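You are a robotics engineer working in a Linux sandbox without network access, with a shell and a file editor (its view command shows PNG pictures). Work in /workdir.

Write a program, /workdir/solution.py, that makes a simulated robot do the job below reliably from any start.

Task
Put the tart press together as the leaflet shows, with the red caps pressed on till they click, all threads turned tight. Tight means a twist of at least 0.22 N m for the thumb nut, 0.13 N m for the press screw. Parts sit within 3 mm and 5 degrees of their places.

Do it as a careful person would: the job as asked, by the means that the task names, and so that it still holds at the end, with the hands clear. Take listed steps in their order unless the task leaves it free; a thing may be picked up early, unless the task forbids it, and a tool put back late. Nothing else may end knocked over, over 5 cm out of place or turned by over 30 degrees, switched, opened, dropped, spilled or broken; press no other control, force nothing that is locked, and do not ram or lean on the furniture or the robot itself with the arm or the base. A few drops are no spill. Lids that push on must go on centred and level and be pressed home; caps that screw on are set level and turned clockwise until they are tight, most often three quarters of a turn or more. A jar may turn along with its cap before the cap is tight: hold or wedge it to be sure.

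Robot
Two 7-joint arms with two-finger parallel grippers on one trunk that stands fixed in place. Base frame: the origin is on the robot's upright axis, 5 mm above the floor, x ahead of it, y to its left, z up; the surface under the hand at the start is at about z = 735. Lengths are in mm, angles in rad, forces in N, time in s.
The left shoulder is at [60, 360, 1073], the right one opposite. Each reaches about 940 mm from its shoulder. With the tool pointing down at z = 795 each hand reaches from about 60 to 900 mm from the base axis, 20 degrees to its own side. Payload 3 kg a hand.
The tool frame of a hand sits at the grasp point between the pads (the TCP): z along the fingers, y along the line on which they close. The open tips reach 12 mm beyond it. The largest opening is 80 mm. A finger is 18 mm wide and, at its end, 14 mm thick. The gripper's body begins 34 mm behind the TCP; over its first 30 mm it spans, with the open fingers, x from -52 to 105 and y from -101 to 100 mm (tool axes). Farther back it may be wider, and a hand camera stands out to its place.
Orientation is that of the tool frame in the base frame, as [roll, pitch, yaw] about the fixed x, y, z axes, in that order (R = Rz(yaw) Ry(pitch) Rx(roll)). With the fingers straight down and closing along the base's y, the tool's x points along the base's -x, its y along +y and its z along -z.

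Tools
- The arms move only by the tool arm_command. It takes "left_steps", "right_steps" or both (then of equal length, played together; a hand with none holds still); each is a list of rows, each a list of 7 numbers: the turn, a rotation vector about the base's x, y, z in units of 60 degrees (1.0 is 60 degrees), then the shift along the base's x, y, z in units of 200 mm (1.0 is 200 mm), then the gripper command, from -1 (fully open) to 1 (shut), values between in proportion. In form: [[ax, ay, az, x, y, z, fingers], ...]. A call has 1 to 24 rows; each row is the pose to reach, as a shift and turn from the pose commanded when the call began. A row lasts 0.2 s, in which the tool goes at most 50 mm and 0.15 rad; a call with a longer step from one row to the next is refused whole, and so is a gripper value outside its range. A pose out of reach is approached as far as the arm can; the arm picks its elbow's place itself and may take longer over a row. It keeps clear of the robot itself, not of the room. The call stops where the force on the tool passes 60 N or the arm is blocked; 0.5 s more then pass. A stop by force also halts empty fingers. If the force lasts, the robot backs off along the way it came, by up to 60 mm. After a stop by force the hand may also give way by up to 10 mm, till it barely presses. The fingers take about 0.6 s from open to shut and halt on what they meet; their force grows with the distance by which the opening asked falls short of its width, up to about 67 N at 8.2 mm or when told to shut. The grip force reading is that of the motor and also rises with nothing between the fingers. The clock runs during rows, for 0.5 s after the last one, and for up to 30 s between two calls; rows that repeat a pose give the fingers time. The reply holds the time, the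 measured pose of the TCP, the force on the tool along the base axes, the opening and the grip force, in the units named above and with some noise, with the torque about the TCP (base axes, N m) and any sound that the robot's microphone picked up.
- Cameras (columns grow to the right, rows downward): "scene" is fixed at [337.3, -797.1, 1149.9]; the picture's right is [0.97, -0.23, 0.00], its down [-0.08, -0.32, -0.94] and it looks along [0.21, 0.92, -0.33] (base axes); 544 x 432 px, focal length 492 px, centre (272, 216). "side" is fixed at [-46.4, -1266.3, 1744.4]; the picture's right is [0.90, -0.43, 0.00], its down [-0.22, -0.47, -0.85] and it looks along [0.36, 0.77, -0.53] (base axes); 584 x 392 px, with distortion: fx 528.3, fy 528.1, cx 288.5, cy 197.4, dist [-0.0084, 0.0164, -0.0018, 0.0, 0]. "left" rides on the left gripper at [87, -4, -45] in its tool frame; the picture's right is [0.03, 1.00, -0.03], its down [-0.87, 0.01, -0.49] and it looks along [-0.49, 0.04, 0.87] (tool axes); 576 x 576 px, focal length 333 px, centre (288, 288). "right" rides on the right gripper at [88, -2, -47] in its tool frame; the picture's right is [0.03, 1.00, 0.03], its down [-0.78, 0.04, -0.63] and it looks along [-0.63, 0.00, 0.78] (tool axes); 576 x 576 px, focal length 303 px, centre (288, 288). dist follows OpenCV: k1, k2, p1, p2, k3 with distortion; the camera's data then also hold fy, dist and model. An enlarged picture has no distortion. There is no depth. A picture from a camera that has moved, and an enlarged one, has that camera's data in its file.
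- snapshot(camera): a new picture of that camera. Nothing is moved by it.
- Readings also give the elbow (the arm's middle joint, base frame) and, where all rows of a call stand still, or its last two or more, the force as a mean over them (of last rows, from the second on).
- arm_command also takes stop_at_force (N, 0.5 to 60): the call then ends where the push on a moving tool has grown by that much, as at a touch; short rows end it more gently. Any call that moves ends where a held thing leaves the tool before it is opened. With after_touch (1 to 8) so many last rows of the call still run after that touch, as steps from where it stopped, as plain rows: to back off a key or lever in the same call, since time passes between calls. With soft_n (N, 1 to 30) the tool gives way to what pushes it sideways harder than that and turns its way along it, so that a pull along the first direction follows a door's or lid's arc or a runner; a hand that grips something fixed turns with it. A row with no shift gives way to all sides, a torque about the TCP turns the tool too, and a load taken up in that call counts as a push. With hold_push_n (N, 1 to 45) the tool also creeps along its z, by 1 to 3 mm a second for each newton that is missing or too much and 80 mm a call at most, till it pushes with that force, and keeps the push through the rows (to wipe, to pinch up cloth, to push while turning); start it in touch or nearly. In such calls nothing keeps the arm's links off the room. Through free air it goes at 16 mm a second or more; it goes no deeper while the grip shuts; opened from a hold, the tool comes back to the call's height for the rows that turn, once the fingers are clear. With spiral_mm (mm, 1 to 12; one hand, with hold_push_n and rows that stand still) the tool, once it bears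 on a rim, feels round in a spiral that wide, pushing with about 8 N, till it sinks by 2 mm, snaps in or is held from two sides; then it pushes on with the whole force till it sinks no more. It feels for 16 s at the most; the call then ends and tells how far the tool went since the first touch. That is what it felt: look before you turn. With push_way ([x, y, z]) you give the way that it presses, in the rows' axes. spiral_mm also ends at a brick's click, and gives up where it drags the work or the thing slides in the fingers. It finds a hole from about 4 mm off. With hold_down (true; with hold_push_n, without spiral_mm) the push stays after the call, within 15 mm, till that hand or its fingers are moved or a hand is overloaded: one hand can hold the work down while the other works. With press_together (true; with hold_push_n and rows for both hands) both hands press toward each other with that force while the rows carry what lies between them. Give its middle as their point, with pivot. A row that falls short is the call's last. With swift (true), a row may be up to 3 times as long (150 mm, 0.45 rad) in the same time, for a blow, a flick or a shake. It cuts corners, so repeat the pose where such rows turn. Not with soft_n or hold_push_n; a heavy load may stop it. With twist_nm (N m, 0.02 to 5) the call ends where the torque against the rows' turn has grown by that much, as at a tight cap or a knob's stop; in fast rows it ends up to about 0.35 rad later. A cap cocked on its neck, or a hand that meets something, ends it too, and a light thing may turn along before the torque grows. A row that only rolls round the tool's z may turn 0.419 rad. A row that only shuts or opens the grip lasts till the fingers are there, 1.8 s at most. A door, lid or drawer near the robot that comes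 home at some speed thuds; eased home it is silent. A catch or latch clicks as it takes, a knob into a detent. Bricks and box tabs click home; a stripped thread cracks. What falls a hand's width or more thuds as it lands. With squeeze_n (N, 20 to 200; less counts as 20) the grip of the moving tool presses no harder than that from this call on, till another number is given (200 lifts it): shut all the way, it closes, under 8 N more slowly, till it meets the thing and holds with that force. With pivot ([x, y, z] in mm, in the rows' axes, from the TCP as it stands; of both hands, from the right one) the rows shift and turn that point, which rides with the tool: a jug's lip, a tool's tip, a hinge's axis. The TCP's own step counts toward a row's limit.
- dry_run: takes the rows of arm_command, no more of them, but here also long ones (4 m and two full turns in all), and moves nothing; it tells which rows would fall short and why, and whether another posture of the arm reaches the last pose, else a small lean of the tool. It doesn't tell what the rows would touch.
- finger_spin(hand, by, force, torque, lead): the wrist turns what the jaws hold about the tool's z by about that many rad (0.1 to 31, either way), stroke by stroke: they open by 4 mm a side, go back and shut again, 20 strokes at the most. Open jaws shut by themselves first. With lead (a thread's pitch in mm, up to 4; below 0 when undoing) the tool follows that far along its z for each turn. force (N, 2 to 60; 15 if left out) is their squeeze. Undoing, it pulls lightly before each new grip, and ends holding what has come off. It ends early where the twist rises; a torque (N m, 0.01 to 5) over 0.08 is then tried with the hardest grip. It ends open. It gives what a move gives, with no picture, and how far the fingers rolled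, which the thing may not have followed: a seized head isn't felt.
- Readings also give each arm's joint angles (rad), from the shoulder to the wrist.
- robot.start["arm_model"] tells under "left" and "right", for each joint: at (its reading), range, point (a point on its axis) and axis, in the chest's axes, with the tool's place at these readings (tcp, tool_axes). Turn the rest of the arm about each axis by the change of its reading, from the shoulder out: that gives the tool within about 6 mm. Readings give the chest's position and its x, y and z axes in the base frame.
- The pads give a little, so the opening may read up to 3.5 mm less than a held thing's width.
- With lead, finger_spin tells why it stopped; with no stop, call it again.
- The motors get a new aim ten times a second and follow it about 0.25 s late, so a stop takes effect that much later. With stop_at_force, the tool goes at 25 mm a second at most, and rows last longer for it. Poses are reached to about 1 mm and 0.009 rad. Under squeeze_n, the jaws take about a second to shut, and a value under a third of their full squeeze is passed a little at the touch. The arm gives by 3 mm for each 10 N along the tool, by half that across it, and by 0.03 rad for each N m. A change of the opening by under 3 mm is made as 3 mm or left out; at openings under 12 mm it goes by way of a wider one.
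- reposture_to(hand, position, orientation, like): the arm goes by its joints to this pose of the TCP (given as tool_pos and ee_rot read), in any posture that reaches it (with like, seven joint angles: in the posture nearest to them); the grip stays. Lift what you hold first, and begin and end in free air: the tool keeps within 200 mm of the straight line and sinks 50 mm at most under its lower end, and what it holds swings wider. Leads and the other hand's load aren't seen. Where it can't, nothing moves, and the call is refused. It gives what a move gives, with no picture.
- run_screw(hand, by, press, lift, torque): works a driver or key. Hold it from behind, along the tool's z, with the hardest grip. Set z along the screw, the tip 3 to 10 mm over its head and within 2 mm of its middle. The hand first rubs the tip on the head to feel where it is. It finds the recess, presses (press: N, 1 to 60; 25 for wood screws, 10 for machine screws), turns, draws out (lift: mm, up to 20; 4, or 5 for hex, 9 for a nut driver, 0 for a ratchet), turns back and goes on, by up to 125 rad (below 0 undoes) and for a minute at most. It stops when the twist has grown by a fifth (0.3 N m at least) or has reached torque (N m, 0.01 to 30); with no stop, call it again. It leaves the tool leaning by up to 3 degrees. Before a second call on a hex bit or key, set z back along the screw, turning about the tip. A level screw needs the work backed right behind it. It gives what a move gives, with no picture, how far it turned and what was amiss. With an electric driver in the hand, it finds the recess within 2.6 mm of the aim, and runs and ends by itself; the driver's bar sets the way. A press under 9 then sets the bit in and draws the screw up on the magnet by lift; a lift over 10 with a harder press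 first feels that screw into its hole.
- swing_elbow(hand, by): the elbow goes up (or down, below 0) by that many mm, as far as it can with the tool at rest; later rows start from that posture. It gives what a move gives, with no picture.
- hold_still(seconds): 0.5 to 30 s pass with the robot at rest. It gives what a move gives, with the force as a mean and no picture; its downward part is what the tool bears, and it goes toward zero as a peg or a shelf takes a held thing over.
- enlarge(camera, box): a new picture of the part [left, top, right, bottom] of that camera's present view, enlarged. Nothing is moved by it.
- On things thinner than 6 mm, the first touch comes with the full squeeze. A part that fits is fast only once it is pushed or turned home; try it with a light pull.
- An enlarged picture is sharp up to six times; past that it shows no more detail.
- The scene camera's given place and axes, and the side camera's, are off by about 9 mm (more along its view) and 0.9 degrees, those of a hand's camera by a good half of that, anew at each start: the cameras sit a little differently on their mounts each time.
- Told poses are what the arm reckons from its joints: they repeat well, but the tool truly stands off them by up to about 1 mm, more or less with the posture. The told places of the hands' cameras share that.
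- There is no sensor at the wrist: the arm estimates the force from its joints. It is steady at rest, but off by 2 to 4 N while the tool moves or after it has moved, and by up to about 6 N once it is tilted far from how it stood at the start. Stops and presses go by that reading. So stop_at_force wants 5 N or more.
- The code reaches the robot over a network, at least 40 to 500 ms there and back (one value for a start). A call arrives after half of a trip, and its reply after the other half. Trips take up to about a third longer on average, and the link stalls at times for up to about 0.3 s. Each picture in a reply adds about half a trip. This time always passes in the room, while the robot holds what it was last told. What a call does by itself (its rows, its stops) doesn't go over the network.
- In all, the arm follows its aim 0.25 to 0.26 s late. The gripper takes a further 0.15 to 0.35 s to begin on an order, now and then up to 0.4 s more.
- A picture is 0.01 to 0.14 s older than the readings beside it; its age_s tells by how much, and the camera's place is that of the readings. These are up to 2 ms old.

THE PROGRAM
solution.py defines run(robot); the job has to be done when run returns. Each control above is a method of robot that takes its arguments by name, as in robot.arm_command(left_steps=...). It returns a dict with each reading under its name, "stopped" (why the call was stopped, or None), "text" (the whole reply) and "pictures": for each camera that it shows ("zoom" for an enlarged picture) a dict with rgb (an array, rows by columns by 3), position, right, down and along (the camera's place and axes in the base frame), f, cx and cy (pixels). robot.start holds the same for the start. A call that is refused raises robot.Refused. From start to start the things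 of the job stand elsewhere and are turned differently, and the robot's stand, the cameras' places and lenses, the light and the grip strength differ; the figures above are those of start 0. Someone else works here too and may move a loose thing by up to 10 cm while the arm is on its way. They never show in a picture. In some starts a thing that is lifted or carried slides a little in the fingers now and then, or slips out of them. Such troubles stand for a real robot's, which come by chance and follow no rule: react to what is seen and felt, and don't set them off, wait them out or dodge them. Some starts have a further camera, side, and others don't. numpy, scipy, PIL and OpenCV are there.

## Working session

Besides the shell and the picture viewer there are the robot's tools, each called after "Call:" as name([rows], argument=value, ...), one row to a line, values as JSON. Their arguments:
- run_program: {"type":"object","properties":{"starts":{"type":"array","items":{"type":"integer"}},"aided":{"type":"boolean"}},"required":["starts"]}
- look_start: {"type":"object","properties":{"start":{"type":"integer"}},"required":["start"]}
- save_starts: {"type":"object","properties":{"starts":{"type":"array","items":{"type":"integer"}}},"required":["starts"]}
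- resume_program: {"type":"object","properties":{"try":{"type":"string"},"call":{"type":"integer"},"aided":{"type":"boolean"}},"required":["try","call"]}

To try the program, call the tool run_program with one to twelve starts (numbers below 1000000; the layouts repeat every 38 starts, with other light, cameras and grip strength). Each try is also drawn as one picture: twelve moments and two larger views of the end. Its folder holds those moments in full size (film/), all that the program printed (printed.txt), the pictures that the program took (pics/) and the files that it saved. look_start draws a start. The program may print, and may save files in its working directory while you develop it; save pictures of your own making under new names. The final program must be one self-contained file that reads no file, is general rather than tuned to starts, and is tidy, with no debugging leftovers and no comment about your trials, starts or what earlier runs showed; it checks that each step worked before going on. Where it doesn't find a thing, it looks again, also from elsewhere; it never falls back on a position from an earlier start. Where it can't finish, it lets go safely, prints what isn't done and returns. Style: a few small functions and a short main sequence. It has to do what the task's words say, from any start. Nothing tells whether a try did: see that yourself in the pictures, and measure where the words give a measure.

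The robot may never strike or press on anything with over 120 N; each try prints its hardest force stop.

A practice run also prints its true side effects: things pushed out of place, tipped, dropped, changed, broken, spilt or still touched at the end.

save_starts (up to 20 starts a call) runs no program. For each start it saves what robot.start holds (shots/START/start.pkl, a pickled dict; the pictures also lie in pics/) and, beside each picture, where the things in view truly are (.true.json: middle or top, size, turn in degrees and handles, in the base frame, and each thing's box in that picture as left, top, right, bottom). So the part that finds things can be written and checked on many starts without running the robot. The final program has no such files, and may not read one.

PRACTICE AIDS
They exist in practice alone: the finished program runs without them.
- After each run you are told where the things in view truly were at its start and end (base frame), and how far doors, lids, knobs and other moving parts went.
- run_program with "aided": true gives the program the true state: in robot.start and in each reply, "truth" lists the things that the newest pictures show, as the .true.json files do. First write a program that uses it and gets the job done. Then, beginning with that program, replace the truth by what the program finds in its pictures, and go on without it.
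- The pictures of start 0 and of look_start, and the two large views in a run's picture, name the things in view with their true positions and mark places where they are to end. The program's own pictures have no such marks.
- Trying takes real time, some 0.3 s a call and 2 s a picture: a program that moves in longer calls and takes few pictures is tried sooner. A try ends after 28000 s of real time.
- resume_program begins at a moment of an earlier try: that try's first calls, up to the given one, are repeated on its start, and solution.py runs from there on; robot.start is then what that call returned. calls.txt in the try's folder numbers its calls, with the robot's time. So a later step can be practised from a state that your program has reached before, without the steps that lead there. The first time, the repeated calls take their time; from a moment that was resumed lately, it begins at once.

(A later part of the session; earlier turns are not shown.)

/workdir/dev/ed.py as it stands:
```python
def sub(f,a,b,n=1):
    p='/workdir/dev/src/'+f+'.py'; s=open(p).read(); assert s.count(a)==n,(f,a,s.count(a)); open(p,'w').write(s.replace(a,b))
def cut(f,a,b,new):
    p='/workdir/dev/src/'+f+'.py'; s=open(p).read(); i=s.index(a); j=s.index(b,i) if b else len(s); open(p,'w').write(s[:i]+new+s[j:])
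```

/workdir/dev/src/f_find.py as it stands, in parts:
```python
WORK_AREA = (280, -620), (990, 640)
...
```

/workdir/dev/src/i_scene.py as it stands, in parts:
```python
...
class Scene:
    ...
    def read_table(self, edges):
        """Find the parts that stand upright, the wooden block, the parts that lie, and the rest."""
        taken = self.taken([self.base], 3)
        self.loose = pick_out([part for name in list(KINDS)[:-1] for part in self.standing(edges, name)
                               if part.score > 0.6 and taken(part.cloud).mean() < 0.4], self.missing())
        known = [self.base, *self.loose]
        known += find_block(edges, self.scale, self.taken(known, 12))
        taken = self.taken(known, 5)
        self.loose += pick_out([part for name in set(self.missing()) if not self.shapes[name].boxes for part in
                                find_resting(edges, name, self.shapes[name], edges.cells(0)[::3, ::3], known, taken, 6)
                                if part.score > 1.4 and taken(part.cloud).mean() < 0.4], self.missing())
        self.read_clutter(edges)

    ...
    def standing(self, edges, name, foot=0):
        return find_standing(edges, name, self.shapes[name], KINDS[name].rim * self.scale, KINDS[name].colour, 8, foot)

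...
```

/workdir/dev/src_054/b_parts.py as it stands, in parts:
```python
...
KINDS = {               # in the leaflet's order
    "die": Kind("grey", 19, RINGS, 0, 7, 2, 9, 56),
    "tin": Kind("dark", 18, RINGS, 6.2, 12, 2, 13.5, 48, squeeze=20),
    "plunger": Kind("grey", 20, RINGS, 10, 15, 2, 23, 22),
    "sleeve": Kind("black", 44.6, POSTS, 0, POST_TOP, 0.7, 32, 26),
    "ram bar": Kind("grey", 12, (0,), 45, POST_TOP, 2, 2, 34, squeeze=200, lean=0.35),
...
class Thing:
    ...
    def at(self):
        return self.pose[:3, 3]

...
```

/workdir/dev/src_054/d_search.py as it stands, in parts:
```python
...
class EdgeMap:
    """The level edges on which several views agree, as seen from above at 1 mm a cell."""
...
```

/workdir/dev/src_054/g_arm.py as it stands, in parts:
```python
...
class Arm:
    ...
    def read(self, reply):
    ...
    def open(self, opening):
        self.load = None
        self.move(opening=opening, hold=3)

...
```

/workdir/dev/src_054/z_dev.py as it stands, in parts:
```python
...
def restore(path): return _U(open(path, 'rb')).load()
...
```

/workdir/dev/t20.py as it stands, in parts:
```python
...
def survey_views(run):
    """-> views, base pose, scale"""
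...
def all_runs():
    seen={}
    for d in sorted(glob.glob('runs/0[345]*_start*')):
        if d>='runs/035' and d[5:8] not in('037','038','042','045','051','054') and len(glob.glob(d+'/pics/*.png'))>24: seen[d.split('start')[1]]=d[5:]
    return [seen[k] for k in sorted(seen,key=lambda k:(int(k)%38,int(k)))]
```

```bash
cd /workdir && cat dev/src/b_parts.py dev/src/f_find.py; cat dev/t21.py dev/tplan.py
```

```text
# ---------------------------------------------------------------- the parts, at scale 1

POST_X, RING_X, POST_TOP, PLATE = 105, 48, 122, 20
SLAB = ((-125, -17, 0), (125, 17, 12))
SHAPES = {
    "base": Shape(pair(RING_X, [(34, 0), (34, 7)])
                  + pair(POST_X, [(5.9, 0), (5.9, 101.6), (4, 101.6), (4, 120.3), (3, POST_TOP)]),
                  pair(RING_X, [(28.8, 0), (28.8, 3.8), (30, 7)]), [((-144.3, -49.5, -PLATE), (144.3, 49.5, 0))]),
    "die": Shape([(0, [(27.9, 0), (27.9, 19)])], [(0, [(17.3, 6.2), (22.7, 19)])]),
    "tin": Shape([(0, [(17.1, 0), (23.8, 18)])], [(0, [(16.7, 2.8), (23, 18)])]),
    "plunger": Shape([(0, [(15.3, 0), (22.5, 20), (11, 20), (11, 36), (4.95, 36), (4.95, 56.7), (3, 59.2)])]),
    "sleeve": Shape([(0, [(12.95, 0), (12.95, 44.6)])], [(0, [(6.5, 0), (6.5, 44.6)])]),
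    "ram bar": Bar([], pair(POST_X, [(9.8, 0), (9.8, 11), (10.8, 12)])
                   + pair(RING_X, [(5.5, 0), (5.5, 11), (6.5, 12)])
                   + [(0, [(7.4, 0), (7.4, 11), (8.4, 12)])], [SLAB]),
    "bush": Shape([(0, [(8.9, 0), (8.9, 11.2), (13.4, 11.2), (13.4, 20.8)])], [(0, [(6.5, 0), (6.5, 20.8)])]),
    "cap": Shape([(0, [(10.95, 0), (10.95, 15), (8, 18)])], [(0, [(5.7, 0), (5, 11)])]),
    "pad": Shape([(0, [(7, 0), (7, 8), (11.95, 8), (11.95, 17), (11, 18)])]),
    "bridge": Bar([(0, [(13.9, 12), (13.9, 15.5)])],
                  pair(POST_X, [(4.5, 0), (4.5, 11), (5.5, 12)]) + [(0, [(7, 0), (7, 14.5), (8.3, 15.5)])], [SLAB]),
    "nut": Shape([(0, [(8.2, 0), (8.2, 5.5), (15.3, 5.5), (15.3, 16)])], [(0, [(4.4, 0), (4.4, 16)])]),
    "screw": Screw([(0, [(3.3, 0), (6.1, 2), (6.1, 56), (24.5, 61.2), (24.5, 73.7), (11.7, 76)])]),
}


@dataclass
class Kind:
    colour: str
    rim: float          # height of its clearest level edge
    seats: tuple        # x of its seats on the base
    level: float        # height of its seats over the plate
    entry: float        # height over the plate at which it can first touch
    play: float         # how far off it may be, and still find its way in
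    tips: float         # height of the fingertips on the part
    width: float        # its width there
    proud: float = 0    # how far it stands over its seat till it is pressed or turned home
    lead: float = 0     # of its thread
    tight: float = 0    # N m
    squeeze: float = 40
    lean: float = 0     # of the hand on it


RINGS, POSTS = (-RING_X, RING_X), (-POST_X, POST_X)
KINDS = {               # in the leaflet's order
    "die": Kind("grey", 19, RINGS, 0, 7, 2, 9, 56),
    "tin": Kind("dark", 18, RINGS, 6.2, 12, 2, 13.5, 48, squeeze=20),
    "plunger": Kind("grey", 20, RINGS, 10, 15, 2, 23, 22),
    "sleeve": Kind("black", 44.6, POSTS, 0, POST_TOP, 0.7, 32, 26),
    "ram bar": Kind("grey", 12, (0,), 45, POST_TOP, 2, 2, 34, squeeze=200, lean=0.35),
    "bush": Kind("brass", 20.8, POSTS, 46, POST_TOP, 0.7, 11, 27, proud=7),
    "cap": Kind("red", 15, RINGS, 57.5, 68, 1.2, 4, 22, proud=2, squeeze=200),
    "pad": Kind("blue", 17, (0,), 49, 57, 1, 9.5, 24, proud=1),
    "bridge": Kind("green", 12, (0,), 101, POST_TOP, 1, 2, 34, squeeze=200),
    "nut": Kind("dark", 16, POSTS, 113, POST_TOP, 0.8, 4, 31, proud=8, lead=1.25, tight=0.22),
    "screw": Kind("black", 73.7, (0,), 68.5, 119, 2, 59, 48, proud=46, lead=10, tight=0.13, squeeze=30, lean=-0.55),
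}


@dataclass(eq=False)
class Thing:
    name: str
    shape: Shape
    pose: np.ndarray
    score: float = 0.0

    @property
    def at(self):
        return self.pose[:3, 3]

    @property
    def cloud(self):
        return apply(self.pose, self.shape.cloud)

    @property
    def middle(self):
        return self.cloud.mean(0)

    def put(self, pose):
        return Thing(self.name, self.shape, pose)


def clouds(things):
    return np.vstack([np.zeros(3), *(thing.cloud for thing in things)])


WORK_AREA = (280, -620), (990, 640)
COLOURS = {"grey": (5.1, -0.05, -0.1), "dark": (4.05, -0.05, 0), "black": (3.55, -0.05, -0.05), "brass": (4.6, 0.2, 0.9),
           "red": (4.4, 1.1, 0.1), "blue": (4.6, -0.85, -0.6), "green": (4.45, -0.9, 0.05), "wood": (4.5, 0.3, 0.4)}
TABLE_LIGHT = 4.9
TO_HUES = np.array([[1 / 3, 1 / 3, 1 / 3], [1, -1, 0], [0, 1, -1]]).T     # from the logarithms of red, green, blue


def best(things):
    return max(things, key=lambda thing: thing.score)


def nearest_views(views, points, count=3):
    showing = [view for view in views if view.shows(view.project(points)).mean() > 0.7]
    return sorted(showing, key=lambda view: norm(view.camera[:3, 3] - points.mean(0)))[:count]


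def hues_of(points, views, percent=50):
    return np.median([np.percentile(sample(view.image, view.project(points[None]))[0], percent, 0) for view in views], 0) @ TO_HUES


def colour_miss(thing, views, colour):
    return max(norm(hues_of(thing.cloud * 0.85 + thing.middle * 0.15, views) - COLOURS[colour]) - 0.4, 0)


def bare_die(part, views, others):
    """Whether what seems to be a tin is the hollow of a die, which has the same edges but is not dark."""
    tops = [apply(die.pose, circle(0, 0.93 * die.shape.radius, die.shape.height, 40)[0])
            for die in others if (part.name, die.name) == ("tin", "die") and norm(die.middle - part.middle) < 15]
    if tops: note('   bare', [hues_of(top, views, 75)[0] - hues_of(part.cloud, views)[0] for top in tops])  # dev
    return any(hues_of(top, views, 75)[0] - hues_of(part.cloud, views)[0] < 0.65 for top in tops)


def judged(thing, views, colour, doubt, reaches=(3, 2, 1)):
    """The thing refined on its nearest views; its edges and colour add to its score."""
    views = nearest_views(views, thing.cloud)
    if not views:
        return thing
    seen = best(refine(thing.put(thing.pose @ yawed(roll)), views, doubt, reaches) for roll in thing.shape.rolls)
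    seen.score += thing.score - 0.5 * colour_miss(seen, views, colour)
    return seen


def lengthwise(thing, views, others):
    """A bar, moved along itself to where its ends and holes fit as well as its sides."""
    return best_shift(thing, views, spread(-110, 110, 1)[:, None] * thing.pose[:3, 0], 1.5, others) if thing.shape.boxes else thing


def find_standing(edges, name, shape, rim, colour, count, foot=0):
    """A thing that stands on the table, or lies about level on something at the height foot."""
    turns, step = (np.arange(0, np.pi, 0.035), 2) if shape.boxes else ((0,), 1)
    doubt = (3, 3, foot / 2, foot / 100, foot / 100, 0.05 * bool(shape.boxes))
    for pose, merit in edges.matches(shape, rim, foot, count, turns, step):
        yield judged(Thing(name, shape, pose, merit), edges.views, colour, doubt)


def resting_poses(shape):
    """The ways in which a turned part can stand or lie, with its middle over the origin."""
    form, middle = shape.turned[0][1], (0, shape.cloud[:, 2].mean())
    hull = ConvexHull(np.vstack([form, form * (-1, 1)]))
    for (a, b), (x, z, offset) in zip(hull.points[hull.simplices], hull.equations):
        if (a - middle) @ (b - a) < 0 < (b - middle) @ (b - a) and x > -1e-6 and norm(b - a) > 7:
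            pose = rise(-offset) @ pitched(np.arctan2(x, -z))
            yield frame((-apply(pose, shape.cloud)[:, 0].mean(), 0, 0)) @ pose


def all_round(pose):
    """The pose of a turned part, turned about the upright in as many steps as its tilt calls for."""
    return [yawed(turn) @ pose for turn in np.linspace(0, 2 * np.pi, 1 + int(24 * norm(pose[:2, 2])), False)]


def coloured_spots(edges, colour, floor, height, known, taken, count):
    """The places of the floor that look most like the colour at that height over it, where no known thing is in the way."""
    cells, miss, seen = floor + (0, 0, height), 0.5, 0.2
    for view in edges.views:
        pixels = view.project(cells)
        shown, hues = sample(view.clear_of(known), pixels), sample(view.image, pixels) @ TO_HUES
        if shown.any():
            hues[..., 0] += TABLE_LIGHT - np.median(hues[shown > 0, 0])
            miss += shown * (norm(hues - COLOURS[colour], axis=2) - sample(view.striking, pixels))
            seen += shown
    miss = ndimage.gaussian_filter(miss / seen, 1.2)
    miss[taken(cells)] = np.inf
    spots = np.argwhere(miss == ndimage.minimum_filter(miss, 15))
    return [floor[spot] for spot in sorted(map(tuple, spots), key=lambda spot: miss[spot])[:count]]


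def find_resting(edges, name, shape, floor, known, taken, count):
    """A turned part in any of its resting poses, sought at the unexplained spots of its colour."""
    colour, shifts = KINDS[name].colour, level_shifts(24, 3)
    for spot in coloured_spots(edges, colour, floor, 0.9 * min(shape.radius, shape.height), known, taken, count):
        views = nearest_views(edges.views, spot[None])
        for rest in resting_poses(shape):
            things = [best_shift(Thing(name, shape, frame(spot) @ pose), views, shifts, 2.5, fill=1) for pose in all_round(rest)]
            for thing in sorted(things, key=lambda thing: 0.3 * taken(thing.cloud).mean() - thing.score)[:2]:
                yield judged(thing, views, colour, (3, 3, 0.1, 0.002, 0.002, 0.3), (4, 3, 2, 1))


def likely_fits(guess, floor):
    """Lists of things like the guess: some for the ways of resting on the floor, and some for being propped up."""
    if guess.shape.boxes:
        bars = [Thing(guess.name, shape, rise(-shape.cloud[:, 2].min())) for shape in (guess.shape, *guess.shape.upset())]
        return ([[bar.put(frame(floor, (0, 0, turn_of(guess.pose)[2] + turn)) @ bar.pose) for turn in spread(-0.3, 0.3, 0.025)]
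                 for bar in bars],
                [[bar.put(guess.pose @ frame(turn=(roll, tilt, 0))) for roll, tilt in product((-0.3, 0, 0.3), spread(-0.15, 0.15, 0.04))]
                 for bar in bars[:-1]])
    centred = frame(-guess.shape.cloud.mean(0))
    return ([[guess.put(frame(floor) @ pose) for pose in all_round(rest)] for rest in resting_poses(guess.shape)],
            [[guess.put(frame(guess.middle) @ pose) for tilt in spread(0, np.pi, 0.35) for pose in all_round(pitched(tilt) @ centred)]])


def closer_fit(guess, views, floor, others):
    """The part as close views show it. It is taken to rest on the floor, unless propped up it fits much better."""
    def fitted(groups, shifts, doubt):
        for things in groups:
            things = [best_shift(thing, views, shifts, 2, others, 0.5) for thing in things]
            for thing, roll in product(sorted(things, key=lambda thing: -thing.score)[:3], guess.shape.rolls):
                rolled = lengthwise(thing.put(thing.pose @ yawed(roll)), views, others)
                yield refine(rolled, views, doubt, (4, 3, 2, 1.5, 1, 0.6), others)

    def evidence(thing):
        count = sum(len(view.outline(thing.shape, thing.pose, others)[0]) for view in views)
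        return (thing.score - 0.3) * count * (0.75 + 0.25 * (thing in resting) + 0.03 * thing.pose[2, 2])

    rests, props = likely_fits(guess, floor)
    shifts = grid(spread(-15, 15, 3), spread(-15, 15, 3), spread(-8, 16, 4)).reshape(-1, 3)
    resting = list(fitted(rests, level_shifts(24, 2), (3, 3, 0.5, 0, 0, 0.2)))
    if guess.shape.boxes: note('   sides', [max(evidence(thing) for thing in resting[n:n + 9]) for n in range(0, len(resting), 9)])  # dev
    return max(*resting, *fitted(props, shifts, (3, 3, 3, 0.2, 0.2, 0.2)), key=evidence)


def find_block(edges, scale, taken):
    shapes = [Shape(boxes=[((-32, -wide, 0), (32, wide, high))], scale=scale) for wide, high in ((32, 40), (20, 64))]
    return pick_out([block for shape in shapes for block in find_standing(edges, "block", shape, shape.height, "wood", 20)
                     if block.at[0] > 380 and not taken(block.at) and block.score > 0.3], ["block"])


def find_dishes(edges, taken, height=22):
    """The dishes and other wide, low things, each as a cloud of points that covers it."""
    cells, rims = edges.cells(height), norm(edges.at(height - 2), axis=2) > 0.45
    rims[rims] = ~taken(cells[rims])
    labels, count = ndimage.label(ndimage.maximum_filter(rims, 9))
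    for label in range(1, count + 1):
        rim = np.argwhere(rims & (labels == label))
        if len(rim) > 150 and np.linalg.eigvalsh(np.cov(rim.T))[0] > 120 and rim[:, 0].mean() > 100:
            cover = cv2.fillConvexPoly(np.zeros(rims.shape, "u1"), cv2.convexHull(rim[:, ::-1].astype("i4")), 1)
            cloud = np.vstack([cells[tuple(rim[::3].T)], cells[::5, ::5][cover[::5, ::5] > 0]])
            yield Thing("dish", SimpleNamespace(cloud=cloud), np.eye(4))


def find_leaflet(views, table, base):
    """The leaflet, which leans back behind the base: first its foot, then its sides."""
    edges = EdgeMap(views, table, *np.rint(base.at[:2]) + [(150, -450), (350, 450)])
    foot, card = (Shape(boxes=[((0, -212, low), (0.5, 212, high))]) for low, high in ((-5, 0), (0, 307)))
    cards, found = [card.scaled(size) for size in spread(0.85, 1.2, 0.01)], []
    for pose, merit in edges.matches(foot, 0, 2, 8, np.arange(-0.3, 0.3, 0.015), 2):
        pose = pose @ pitched(0.553)
        near, shifts = nearest_views(views, apply(pose, card.cloud), 4), spread(-80, 80, 2)[:, None] * pose[:3, 1]
        found.append(best(best_shift(Thing("leaflet", shape, pose), near, shifts, 3) for shape in cards))
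        found[-1].score += merit
    return best(found)


def find_wall(views, table):
    """The pose of the table's left edge, where the wall rises; y points into the wall."""
    edges = EdgeMap(views, table, (330, 400), (930, 850))
    return edges.matches(Shape(boxes=[((-280, 0, -5), (280, 0.5, 0))]), 0, 0, 1, np.arange(-0.2, 0.2, 0.01), 2)[0][0]


def overlap(one, other):
    """The share of one thing's top view that lies in the other's."""
    return np.mean(cKDTree(other.cloud[:, :2]).query(one.cloud[:, :2])[0] < 4)


def pick_out(found, names):
    """The best of the things found, bars first: one for each name, no two in one place."""
    names, chosen = list(names), []
    for thing in sorted(found, key=lambda thing: (not thing.shape.boxes, -thing.score)):
        if thing.name in names and all(max(overlap(thing, other), overlap(other, thing)) < 0.4 for other in chosen):
            names.remove(thing.name)
            chosen.append(thing)
    return chosen


# re-read every stored survey, check against the truth of its layout, save scene in dev/sc
exec(open('/workdir/dev/t20.py').read())
for run in (all_runs()[int(sys.argv[1])::2] if sys.argv[1].isdigit() else sys.argv[1:]):
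    st=int(run.split('start')[1]); V,pose,scale=survey_views(run)
    robot=types.SimpleNamespace(start=pickle.load(open(f'shots/{st%38}/start.pkl','rb')))
    s=Scene.__new__(Scene); s.arms=[Arm(robot,x) for x in('left','right')]
    for a in s.arms: a.robot=None; a.pose=a.aim=a.rest
    s.loose,s.placed,s.scale,s.snags,s.pending,s.mounted=[],[],scale,[],None,{}
    s.shapes={n:h.scaled(scale) for n,h in SHAPES.items()}; s.base=Thing('base',s.shapes['base'],pose); s.table=pose[2,3]-PLATE*scale
    _best=best; got=[]
    best=lambda f:(got.append(_best(f)),got[-1])[1]
    s.leaflet=t=find_leaflet(V,s.table,s.base); best=_best; s.wall=find_wall(V,s.table)
    o=[g.score for g in got if abs((inv(t.pose)@g.pose)[0,3])>20]
    s.read_table(EdgeMap(V,s.table,*WORK_AREA)); _P(open(f'dev/sc/{st}.pkl','wb')).dump(s)
    T={}
    for f in glob.glob(f'shots/{st%38}/pics/*.true.json'):
        d=json.load(open(f))
        for x in (d if isinstance(d,list) else d['things']):
            if x['name'] in NAMES: T[tuple(x['centre'])]=NAMES[x['name']]
    bad=[(n,c[:2]) for c,n in T.items() if not any(p.name==n and norm(p.at[:2]-c[:2])<7 for p in s.loose)]
    sw=[p for p in s.loose if p.name=='screw']
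    print(run,'leaf',t.at[:2].round(),f'r{t.shape.radius:.0f} {t.score:.2f}/{max(o,default=0):.2f}','min',f"{min(p.score for p in s.loose):.2f}",'screw',*((sw[0].middle[:2].round(),f'{sw[0].score:.2f}') if sw else ''),'block',[c.at[:2].round().tolist() for c in s.clutter if c.name=='block'],'missing',s.missing(),'bad',bad,flush=True)
exec(open('/workdir/dev/off.py').read())
def note(*a): pass
for a in sys.argv[1:]:
    sc=scene_of(int(a)) if a.isdigit() else restore(a); t0=time.time()
    out=[f'{a}:']
    for name in KINDS:
        for k in range(8):
            if not sc.free_seats(name): break
            try: j=next_job(sc,name)
            except Trouble as e: j=None
            if j is None or k==7:
                out.append(f'{name}:NONE'); part=[p for p in sc.loose if p.name==name][0]; j=Job('mount',0,None,part,0,None,sc.base.pose,None)
            if j.action=='mount':
                x=min(sc.free_seats(name),key=lambda x:norm((sc.seat(name,x)-j.leave)[:2,3]))
                if j.cost>7.5: out.append(f'{name}:c{j.cost:.0f}')
                sc.loose.remove(j.part); sc.placed.append(Thing(name,sc.shapes[name],inv(sc.base.pose)@sc.seat(name,x)))
            else:
                g=inv(j.part.pose)@j.take
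                out.append(f"{j.part.name[:3]}{'' if j.part.name==name else '!'}:{j.action}{norm((j.leave-j.take)[:3,3]):.0f}("+(f'{g[0,3]:.0f},' if j.part.shape.boxes else '')+f"{np.arccos(-j.take[2,2].clip(-1,1)):.1f},c{j.cost:.0f})")
                j.part.pose=j.place
    print(' '.join(out),f'{time.time()-t0:.0f}s',flush=True)
```

```bash
cd /workdir && cat dev/src/k_work.py
```

```text
# ---------------------------------------------------------------- looking at a part

def sight_loose(scene, view, part):
    """The part on the table as the view shows it, near the place where it is thought to be."""
    others, lies = scene.around(part), bool(part.shape.boxes) or abs(part.pose[2, 2]) < 0.97
    swings = np.array((0, -3, 3, -6, 6) if lies else (0,)) / norm(part.cloud - part.middle, axis=1).max()
    guesses = [best_shift(part.put(frame(part.middle, (0, 0, swing)) @ frame(-part.middle) @ part.pose @ yawed(roll)),
                          [view], level_shifts(8, 1), 1, others) for swing, roll in product(swings, part.shape.rolls)]
    seen = best(refine(guess, [view], (3, 3, 0.5, 0, 0, 0.05 * lies), (1.5, 1, 0.6), others)
                for guess in sorted(guesses, key=lambda guess: -guess.score)[:4])
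    note('  loose', part.name, seen.at - part.at, seen.score); show(view, seen)  # dev
    if seen.shape.boxes: note('   along', norm(lengthwise(seen, [view], others).at - seen.at))  # dev
    if seen.score < 0.3 or norm(lengthwise(seen, [view], others).at - seen.at) > 3:
        raise Trouble(f"the {part.name} is not where it was")
    return seen


def sight_held(view, held):
    """The part in the hand's frame, as the view shows it: where it was, or where it has slid to."""
    def refined(thing):
        return refine(thing, [view], (1, 0.3, 1, 0.003, 0.03, 0.003), (2, 1.2, 0.7), axes=view.hand)

    slides = grid(spread(-9, 9, 1), [0], spread(-4, 12, 1)).reshape(-1, 3) @ view.hand[:3, :3].T
    kept = refined(held.put(view.hand @ held.pose))
    slid = best(refined(best_shift(held.put(view.hand @ pitched(lean) @ held.pose), [view], slides)) for lean in (-0.15, 0, 0.15))
    seen = slid if slid.score > kept.score + 0.1 else kept
    note('  held', held.name, (inv(view.hand) @ seen.pose)[:3, 3] - held.at, turn_of(inv(view.hand) @ seen.pose @ inv(held.pose)) * 1000, kept.score, slid.score, 'SLID' * (seen is slid)); show(view, seen)  # dev
    if seen.score < 0.22:
        raise Trouble(f"the {held.name} is not between the fingers")
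    return seen.put(inv(view.hand) @ seen.pose)


def sight_seated(scene, job):
    """The part that was set in last, as it is now, in the frame of its seat."""
    kind = KINDS[job.part.name]
    travel(scene, job.arm, rise(60 + kind.proud) @ job.leave, opening=job.width + SLACK, hold=2)
    view, (*others, part) = job.arm.look().mask_hand(), scene.press
    scene.sight_base(view)
    seat = scene.seat_for(job)
    part.pose[:3, 3] = seat[:3, 3]
    heights = spread(-3, (kind.entry - kind.level) * scene.scale, 1)[:, None] * (0, 0, 1)
    seen = best(refine(best_shift(part.put(part.pose @ yawed(roll)), [view], heights, 1, others),
                       [view], (0.5, 0.5, 3, 0.02, 0.02, 0.1), (2, 1.2, 0.7), others) for roll in part.shape.rolls)
    note('  seated', part.name, (inv(seat) @ seen.pose)[:3, 3], seen.pose[:2, 2] * 1000, seen.score); show(view, seen)  # dev
    scene.placed[-1] = seen.put(inv(scene.base.pose) @ seen.pose)
    if seen.score < 0.3 or bare_die(seen, [view], others):
        scene.placed, scene.pending = scene.placed[:-1], None
        raise Trouble(f"the {part.name} is not in its place")
    return seen.put(inv(seat) @ seen.pose)


def views_round(scene, place):
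    """Close views of a place, from as many of four sides as one arm can get to."""
    poses = np.array([downward(place + (0, 0, height), yaw) @ frame((x, y, 0)) for yaw, height, y, x in
                      product(np.arange(4) * np.pi / 2, (110, 170, 230), (0, -60, 60), (0, -50, 50, 100))])
    possible = {arm: costs(scene, arm, poses, 80, scene.obstacles()).reshape(4, -1) < 1.7 for arm in scene.arms}
    arm = max(possible, key=lambda arm: (possible[arm].any(1).sum(), possible[arm].sum()))
    for side, good in zip(np.split(poses, 4), possible[arm]):
        if good.any():
            travel(scene, arm, side[good][0], opening=80, hold=2)
            yield arm.look().mask_hand()


def inspect(scene, guess):
    """Look closely for a loose part where it is thought to be, and list it if it is there."""
    views = list(views_round(scene, guess.middle))
    seen = closer_fit(Thing(guess.name, scene.shapes[guess.name], guess.pose), views, scene.floor(guess.middle), scene.around(guess))
    note('inspected', guess.name, guess.score, seen.middle - (0, 0, scene.table), np.degrees(np.arccos(seen.pose[2, 2].clip(-1, 1))), seen.score, 'UPSET' * scene.is_upset(seen))  # dev
    if (views and seen.score - 0.3 * colour_miss(seen, views, KINDS[seen.name].colour) > (0.3 if seen.name == "screw" else 0.45)
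            and not scene.sunk(seen) and not bare_die(seen, views, scene.press)):
        scene.loose.append(seen)
    return seen in scene.loose


def look_again(scene, shift):
    """Survey the table anew: strike off the parts that are gone, and seek those that are missing."""
    for arm in scene.arms:
        travel(scene, arm, arm.rest)
    views = [view.mask_hand() for arm in scene.arms for view in survey(arm, shift)]
    for view, image in zip(views, [] if shift else scene.first_images):
        view.compare(image)
    edges = EdgeMap(views, scene.table, *WORK_AREA)
    scene.loose = [part for part in scene.loose
                   if refine(part, nearest_views(views, part.cloud), (2, 2, 0, 0, 0, 0), (3, 1.5, 1)).score > 0.25]
    for name in sorted(scene.missing(), key=lambda name: not SHAPES[name].boxes):
        any(inspect(scene, guess) for guess in scene.guesses(edges, name))
    scene.read_clutter(edges)


def seek(scene, name):
    """Look the table over again; also from elsewhere, till all parts of that name are found."""
    for shift in (0, 25, -25):
        look_again(scene, shift)
        if name not in scene.missing():
            return
    raise Trouble(f"a {name} is nowhere to be seen")


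# ---------------------------------------------------------------- handling loose parts

def approach(scene, job):
    """Look at the part from above and lower the open hand to it. Returns the part as seen."""
    arm, part = job.arm, job.part
    travel(scene, arm, rise(70) @ job.take, opening=job.width + SLACK, hold=2)
    seen = sight_loose(scene, arm.look().mask_hand(), part)
    turn = np.angle(np.vdot(*(complex(*thing.pose[:2, 2 * (not part.shape.boxes)]) for thing in (part, seen))) + 1e-3)
    pose = frame(seen.at, (0, 0, turn)) @ frame(-part.at) @ job.take
    arm.go(rise(25) @ pose)
    if arm.land(pose, 8, 5) and (arm.pose - pose)[2, 3] > 1.5:
        raise Trouble(f"something is in the way of the {part.name}")
    return seen


def pick(scene, job):
    arm, seen = job.arm, approach(scene, job)
    held = sight_held(arm.look().mask_hand(), seen.put(inv(arm.pose) @ seen.pose))
    arm.grip(KINDS[held.name].squeeze)
    note('  gripped', arm.opening - job.width, arm.force)  # dev
    if abs(arm.opening + 1 - job.width) > 4:
        raise Trouble(f"the fingers missed the {held.name}")
    arm.load = held
    arm.go(rise(40) @ arm.aim, step=20)
    scene.loose.remove(job.part)


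def let_go(job):
    job.arm.open(job.width + SLACK)
    job.arm.go(rise(60) @ job.arm.aim, step=20, hold=2)


def hand_for(place, held, near):
    """The hand's pose, near the given one, that brings the held part to the place."""
    turn = turn_of(inv(place) @ near @ held.pose)[2]
    return place @ yawed(np.pi * round(turn / np.pi) if held.shape.boxes else turn) @ inv(held.pose)


def leave_loose(scene, job, place):
    let_go(job)
    if not inspect(scene, job.part.put(place)):
        raise Trouble(f"the {job.part.name} is not where it was to be left")


def set_down(scene, job, place, hand):
    """Put the held part down at the place, with the hand at about that pose."""
    arm = job.arm
    travel(scene, arm, rise(50) @ hand, hold=2)
    with suppress(Trouble):
        arm.load = sight_held(arm.look().mask_hand(), arm.load)
    hand = hand_for(place, arm.load, hand)
    arm.go(rise(20) @ hand)
    if arm.land(rise(-4) @ hand) and (arm.pose - hand)[2, 3] > 12:
        raise Trouble(f"there is no room for the {job.part.name}")
    note('  set down', (arm.pose - hand)[:3, 3])  # dev
    leave_loose(scene, job, place)


def relocate(scene, job):
    pick(scene, job)
    set_down(scene, job, job.place, job.leave)


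def pass_over(scene, giver, bar):
    """Let the other hand take the bar, which is held from below."""
    taker, width = scene.other(giver), scene.width(bar)
    hand = min(passing_grips(scene, bar), key=lambda pose: pose[2, 3])
    taker.swing(hand @ rise(-100))
    taker.go(hand @ rise(-30), step=15, opening=width + 2 * SLACK, hold=2)
    taker.land(hand)
    taker.grip(KINDS[bar.name].squeeze)
    note('  passed', (inv(hand) @ taker.pose)[:3, 3], taker.opening - width, taker.force)  # dev
    free = giver if abs(taker.opening + 1 - width) < 4 else taker
    free.open(width + 2 * SLACK)
    free.go(free.aim @ rise(-100), step=20)
    free.swing(free.rest)
    if free is taker:
        raise Trouble(f"the other hand missed the {bar.name}")
    taker.load = bar.put(inv(taker.pose) @ bar.pose)


def turn_over(scene, job):
    """Hold a bar on end between the arms; the other hand takes it from the far side and puts it down."""
    giver, taker, shape = job.arm, scene.other(job.arm), scene.shapes[job.part.name]
    pick(scene, job)
    travel(scene, giver, frame((560, 0, scene.table + 380), (0, 0, giver.sign * np.pi / 2)) @ pitched(-1.55), hold=2)
    held = giver.pose @ sight_held(giver.look().mask_hand(), giver.load).pose
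    bar = Thing(job.part.name, shape, held @ rise(job.part.shape.height) @ pitched(np.pi))
    pass_over(scene, giver, bar)
    places, later = roomy_places(scene, bar, 0)
    hands = places @ inv(taker.load.pose)
    n = np.argmin(later + costs(scene, taker, hands, scene.width(bar), scene.obstacles()))
    job.arm, job.part, job.width, job.take = taker, bar.put(places[n]), scene.width(bar), hands[n]
    set_down(scene, job, places[n], hands[n])


def slide(scene, job):
    """Drag or push a part over the table."""
    arm = job.arm
    approach(scene, job)
    if job.action == "drag":
        arm.grip(200 if job.part.shape.boxes else 20)
    else:
        arm.move(frame(RUN_UP * unit((job.leave - job.take)[:3, 3])) @ arm.aim, step=3)
    arm.move(job.leave @ inv(job.take) @ arm.aim, step=5, stop_at_force=30)
    note('  slid', (arm.pose - job.leave)[:3, 3], arm.force)  # dev
    scene.loose.remove(job.part)
    leave_loose(scene, job, job.place)


# ---------------------------------------------------------------- building the press

NUDGES = np.vstack([np.zeros((2, 3)), circle(0, 1, 0, 6)[0], circle(0, 2, 0, 10)[0]])
PRESSES = (35, 45, 52)  # N
TORQUE_MARGIN = 0.3     # N m; the arm only estimates its torque


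def hover(scene, job):
    """Bring the held part over its seat. Returns the pose of the hand with the part at home."""
    arm, kind = job.arm, KINDS[job.part.name]
    over = rise((kind.entry - kind.level) * scene.scale + 3)
    travel(scene, arm, rise(22) @ over @ hand_for(scene.seat_for(job), arm.load, job.leave), hold=3)
    view = arm.look().mask_hand()
    arm.load = sight_held(view, arm.load)
    if not job.part.shape.boxes:
        scene.sight_base(view, [arm.load.put(view.hand @ arm.load.pose)])
    home = hand_for(scene.seat_for(job), arm.load, job.leave)
    arm.go(over @ home, step=15, hold=3)
    return home


def start_thread(arm, axis):
    """Turn the held part into its thread under a light push. Returns whether it then withstands a light pull."""
    start = rise(-2) @ arm.aim
    arm.move(*(axis @ yawed(-turn) @ inv(axis) @ start for turn in spread(0, FIRST_TURN, 0.1)))
    turned = arm.pose
    arm.feel(rise(9) @ arm.aim, 7, 1.5)
    holds = (arm.pose - turned)[2, 3] < 4
    note('  thread', (turned - start)[2, 3] - 2, (arm.pose - turned)[2, 3], arm.force)  # dev
    return holds


def insert(scene, job, home, nudges):
    """Lower the held part into its place by touch; where it meets a rim, try beside. Returns whether it went in."""
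    arm, kind, fall = job.arm, KINDS[job.part.name], drop(scene, job.part.name)
    inside = max(fall, kind.proud * scene.scale) + 3.5
    for nudge in nudges:
        goal, height = frame(nudge * kind.play) @ home, (arm.aim - home)[2, 3]
        arm.move(rise(height) @ goal)
        while arm.feel(rise(fall or -4) @ goal) and inside < (arm.pose - home)[2, 3] < height - 6:
            height = (arm.pose - home)[2, 3]
        note('  down', job.part.name, nudge[:2], (arm.pose - home)[:3, 3] - (0, 0, fall), arm.force)  # dev
        if start_thread(arm, goal @ arm.load.pose) if kind.lead else (arm.pose - home)[2, 3] < inside:
            return True
        arm.move(rise(3) @ arm.aim)
    return arm.feel(rise(25) @ arm.aim, 20)     # what does not come out again is in


def mount(scene, job):
    arm = job.arm
    if job.part.shape.boxes:        # a bar in the hand hides the base
        travel(scene, arm, rise(100) @ job.leave, hold=3)
        scene.sight_base(arm.look().mask_hand())
    pick(scene, job)
    arm.clicked, held = False, arm.load
    try:
        if not any(insert(scene, job, hover(scene, job), nudges) for nudges in (NUDGES[:2], NUDGES)):
            raise Trouble(f"the {held.name} does not go in")
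    except Slip:                    # over its seat, it may have slid in all the same
        if norm((arm.pose - job.leave)[:2, 3]) > 30:
            raise
    scene.placed.append(held.put(inv(scene.base.pose) @ hand_for(scene.seat_for(job), held, arm.pose) @ held.pose))
    scene.pending = scene.mounted[held.name] = job
    let_go(job)


def straighten(scene, job):
    """Close the fingers on a bar that is set in, where it ought to be: that brings its holes round the posts."""
    travel(scene, job.arm, rise(60) @ job.leave, opening=job.width + SLACK, hold=2)
    scene.sight_base(job.arm.look().mask_hand())
    job.arm.land(scene.seat_for(job) @ inv(job.place) @ job.leave)
    job.arm.grip(KINDS[job.part.name].squeeze)
    let_go(job)


def press_home(scene, job):
    """Press on the part with the fingertips: astride its post and leaning clear of it, if it is on one."""
    arm, top, points = job.arm, rise(job.part.shape.height), scene.obstacles()
    lean, opening = (0.72, 16) if KINDS[job.part.name].seats == POSTS else (0, 0)
    ways = np.array([tips_on(top @ turn, lean) for turn in ROUND])
    high = points[points[:, 2] > (scene.seat_for(job) @ top)[2, 3] + 10]
    way = ways[costs(scene, arm, scene.seat_for(job) @ ways, opening, high).argmin()]
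    travel(scene, arm, rise(65) @ scene.seat_for(job) @ way, opening=2 * opening, hold=4)
    scene.sight_base(arm.look().mask_hand())
    home = scene.seat_for(job) @ way
    arm.go(rise(14) @ home, step=15)
    arm.move(opening=opening, hold=3)
    height, inward = np.inf, unit(arm.shoulder - home[:2, 3])     # under load, the arm gives way outward
    for force in PRESSES:
        arm.feel(home)
        arm.feel(frame((*4 * inward, -28)) @ arm.aim, force, 1.3)
        before, height = height, (arm.pose - home)[2, 3]
        note('  pressed', job.part.name, force, (arm.pose - home)[:3, 3], arm.force)  # dev
        if arm.clicked or job.part.name != "cap" and (height < 1 or before - 0.4 < height < 2.5):
            break
        arm.move(rise(height + 4) @ home, step=15, hold=3)
        arm.aim = arm.pose          # a hard stop shifts the commanded pose
        arm.move(rise(height + 4) @ home, hold=2)
    arm.go(rise(65) @ home, step=15, opening=60, hold=3)


def tighten(scene, job, height):
    """Turn the part down from that height over its seat, till it has withstood the torque three times."""
    arm, kind, points = job.arm, KINDS[job.part.name], scene.obstacles()
    ways = scene.seat_for(job) @ np.array(ROUND) @ grip_on(scene, job.part.name, 0)
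    far = points[norm(points[:, :2] - ways[0, :2, 3], axis=1) > 40]
    home = ways[swept(costs(scene, arm, ways, job.width, far), np.pi).argmin()]
    lead, torque = kind.lead * scene.scale, kind.tight + TORQUE_MARGIN
    travel(scene, arm, rise(height + 30) @ home, opening=job.width + 2 * SLACK)
    stopped, proofs = False, 0
    for _ in range(30):
        arm.go(rise(height) @ home, step=15)
        roll = arm.roll
        rolled, stopped = arm.spin(3 if stopped or lead > 4 else 12, lead, torque)
        note('  spin', height, rolled, stopped, (arm.pose - home)[:3, 3], arm.torque)  # dev
        height = max(height - lead * rolled / 2 / np.pi, 0)
        arm.open(job.width + 2 * SLACK)
        arm.move(*(rise(height) @ home @ yawed(turn) for turn in np.linspace(arm.roll - roll, np.pi / 2, 3)))
        if stopped or height < 2:
            proofs += sum((stopped, arm.twist(torque, job.width)))
            note('  twist', proofs, turn_of(inv(home) @ arm.pose)[2] - np.pi / 2, arm.torque, arm.force, str(DEV['last']['stopped'])[:50])  # dev
            arm.open(job.width + 2 * SLACK)
            if proofs >= 3:
                return arm.go(rise(60) @ arm.aim, hold=2)
    raise Trouble(f"the {job.part.name} does not get tight")


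def is_home(part):
    return norm(part.at) < 2.5 and part.pose[2, 2] > np.cos(np.radians(4))


def settle(scene, job):
    """Press or turn home the part that was set in last, and see that it is there."""
    kind, part = KINDS[job.part.name], sight_seated(scene, job)
    if kind.proud and part.at[2] < kind.proud + 6:
        if kind.lead:
            tighten(scene, job, part.at[2])
        else:
            if part.name == "bush" and part.at[2] > kind.proud + 1:
                straighten(scene, scene.mounted["ram bar"])
            press_home(scene, job)
        part = sight_seated(scene, job)
        if not (job.arm.clicked if part.name == "cap" else is_home(part)):
            raise Trouble(f"the {part.name} is not home")
    elif not is_home(part):         # to be taken out and set in anew
        scene.pending, part = None, scene.press[-1]
        scene.placed.pop()
        inspect(scene, part)
    scene.pending = None


ACTIONS = {"mount": mount, "move": relocate, "turn": turn_over, "drag": slide, "push": slide}


def withdraw(scene, job):
    """After a trouble: put back what is still in the hand; or else let go, and see where the part is."""
    arm, listed = job.arm, job.part in scene.loose
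    scene.loose = [part for part in scene.loose if part is not job.part]
    if arm.load:
        with suppress(Trouble):
            return set_down(scene, job, job.part.pose, job.take)
    arm.open(max(arm.opening, job.width + SLACK))
    if listed:
        inspect(scene, job.part)


def attempt(action, scene, job):
    try:
        action(scene, job)
    except Exception as trouble:
        note('  TROUBLE', trouble)  # dev
        if not isinstance(trouble, Slip):
            scene.snags.append(job.take if job.part in scene.loose else job.leave)
        withdraw(scene, job)
        raise


def add_parts(scene, name):
    """Add the parts of that name to the press, one job at a time."""
    troubles = 0
    for _ in range(40):
        keep(scene, name)  # dev
        try:
            if not scene.pending:
                job = next_job(scene, name)
                note(job.action, job.part.name, job.arm.side, job.cost, job.part.at, job.take[:3, 0], job.leave[:3, 3], job.leave[:3, 0])  # dev
                attempt(ACTIONS[job.action], scene, job)
            if scene.pending:
                attempt(settle, scene, scene.pending)
            if not scene.free_seats(name):
                return
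        except Trouble as trouble:
            troubles += 1
            if troubles > 12:
                raise
            print(f"Looking again: {trouble}.")
            seek(scene, name)
    raise Trouble(f"the {name} could not be brought into its place")


def run(robot):
    todo, scene = list(KINDS), None
    try:
        scene = Scene([Arm(robot, "left"), Arm(robot, "right")])
        todo = [name for name in todo if scene.free_seats(name) or scene.pending and scene.pending.part.name == name]  # dev
        while todo:
            add_parts(scene, todo[0])
            todo.pop(0)
        print("The tart press is put together.")
    except Exception as trouble:
        print(f"Stopped: {trouble}. Not done: {', '.join(todo)}.")
    for arm in scene.arms if scene else ():
        with suppress(Trouble):
            travel(scene, arm, arm.rest)
```

```bash
cd /workdir && cat > dev/t22.py <<'E'
exec(open('/workdir/dev/t20.py').read())
runs=all_runs()
runs=[r for r in runs if int(r.split('start')[1])%38==28][int(sys.argv[1])::2]+[r for r in runs if int(r.split('start')[1])%38!=28][int(sys.argv[1])::2]
for run in runs:
    st=int(run.split('start')[1]); V,pose,scale=survey_views(run)
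    s=restore(f'dev/sc/{st}.pkl'); edges=EdgeMap(V,s.table,*WORK_AREA)
    known=[s.base]+[p for p in s.loose if p.name!='screw']+[c for c in s.clutter if c.name=='block']
    taken=s.taken(known,5)
    f=sorted([p for p in s.standing(edges,'screw') if taken(p.cloud).mean()<0.4],key=lambda p:-p.score)[:1]
    print(st,[(p.at[:2].round().tolist(),round(float(p.score),2)) for p in f],[round(float(p.score),2) for p in s.loose if p.name=='screw'],end=' | ',flush=True)
E
export OMP_NUM_THREADS=1; (timeout 560 python3 dev/t22.py 0 > /tmp/a0.txt 2>&1 &) ; timeout 560 python3 dev/t22.py 1 > /tmp/a1.txt 2>&1; sleep 5; cat /tmp/a0.txt; echo; cat /tmp/a1.txt
```

```text
28 [([787.0, -293.0], 0.85)] [] | 0 [([953.0, 527.0], -0.08)] [1.74] | 2 [([971.0, 576.0], 0.15)] [1.57] | 4 [([340.0, 284.0], -0.04)] [1.72] | 5 [([901.0, -170.0], 0.23)] [1.76] | 7 [([489.0, -589.0], -0.32)] [1.92] | 8 [([819.0, -61.0], 0.06)] [1.62] | 9 [([966.0, 493.0], -0.1)] [1.84] | 10 [([970.0, 549.0], -0.06)] [1.85] | 49 [([304.0, 406.0], -0.0)] [1.87] | 50 [([848.0, -73.0], 0.02)] [1.8] | 51 [([426.0, -423.0], -0.06)] [1.83] | 52 [([486.0, -571.0], -0.23)] [1.65] | 53 [([966.0, -568.0], -0.14)] [1.7] | 54 [([963.0, 586.0], 0.06)] [1.91] | 55 [([673.0, 456.0], -0.27)] [1.58] | 56 [([849.0, -55.0], 0.08)] [1.79] | 57 [([973.0, 570.0], -0.12)] [1.84] | 58 [([293.0, 406.0], 0.03)] [1.67] | 59 [([867.0, -32.0], 0.12)] [1.85] | 60 [([314.0, 504.0], -0.06)] [1.8] | 61 [([848.0, -573.0], -0.22)] [1.84] | 62 [([842.0, -17.0], 0.02)] [1.88] | 63 [([432.0, 432.0], -0.0)] [1.89] | 27 [([873.0, -71.0], 0.11)] [1.72] | 29 [([821.0, -17.0], 0.09)] [1.86] | 30 [([624.0, 494.0], -0.22)] [1.85] | 31 [([885.0, 47.0], 0.17)] [1.74] | 32 [([913.0, -149.0], 0.16)] [1.88] | 108 [([915.0, -149.0], 0.09)] [1.86] | 109 [([954.0, 587.0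], 0.14)] [1.71] | 110 [([379.0, 432.0], 0.18)] [1.7] | 111 [([405.0, 346.0], 0.08)] [1.89] | 112 [([339.0, 464.0], -0.12)] [1.75] | 113 [([302.0, -591.0], -0.21)] [1.93] | 
104 [([787.0, -293.0], 0.76)] [] | 1 [([548.0, 391.0], -0.23)] [1.83] | 3 [([895.0, -122.0], 0.11)] [1.83] | 42 [([877.0, -591.0], -0.09)] [1.81] | 6 [([892.0, -126.0], 0.09)] [1.87] | 45 [([866.0, -1.0], 0.04)] [1.88] | 46 [([819.0, -61.0], 0.09)] [1.41] | 47 [([778.0, -596.0], -0.18)] [1.68] | 11 [([907.0, 94.0], -0.07)] [1.93] | 12 [([824.0, -255.0], 0.01)] [1.69] | 13 [([422.0, -423.0], 0.02)] [1.88] | 14 [([376.0, -195.0], -0.16)] [1.94] | 15 [([965.0, -564.0], -0.14)] [1.6] | 16 [([856.0, 77.0], 0.13)] [1.72] | 17 [([310.0, 568.0], -0.12)] [1.9] | 18 [([846.0, -51.0], 0.15)] [1.79] | 19 [([973.0, 567.0], -0.07)] [1.78] | 20 [([290.0, 399.0], 0.04)] [1.84] | 21 [([864.0, -206.0], 0.16)] [1.66] | 22 [([881.0, -15.0], -0.04)] [1.74] | 23 [([858.0, -573.0], -0.22)] [1.83] | 24 [([721.0, -567.0], -0.26)] [1.9] | 25 [([967.0, 602.0], 0.02)] [1.78] | 26 [([933.0, -8.0], -0.13)] [1.8] | 65 [([874.0, -70.0], 0.19)] [1.72] | 105 [([550.0, -594.0], -0.29)] [1.62] | 106 [([883.0, 104.0], 0.1)] [1.89] | 107 [([885.0, 46.0], 0.12)] [1.72] | 70 [([916.0, -150.0], 0.13)] [1.78] | 33 [([826.0, 102.0], -0.11)] [1.9] | 34 [([380.0, 433.0], 0.19)] [1.86] | 35 [([785.0, -577.0], -0.22)] [1.8] | 36 [([339.0, 460.0], 0.09)] [1.62] | 37 [([968.0, 581.0], -0.04)] [1.83] | 
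```

```bash
cd /workdir && python3 - <<'E'
exec(open('dev/ed.py').read())
sub('i_scene','for name in list(KINDS)[:-1] for part','for name in KINDS for part',1)
E
export OMP_NUM_THREADS=1; python3 - <<'E'
exec(open('/workdir/dev/t20.py').read())
print([r for r in all_runs() if int(r.split('start')[1])%38==28])
E
(python3 dev/t21.py 0 > /tmp/b0.txt 2>&1 &) ; python3 dev/t21.py 1 > /tmp/b1.txt 2>&1; sleep 60; echo done
```

```text
['050_start28', '055_start104']
Still running in the background as job /tmp/bash_jobs.1000/e9391e1d5595 (pid 20092).
```

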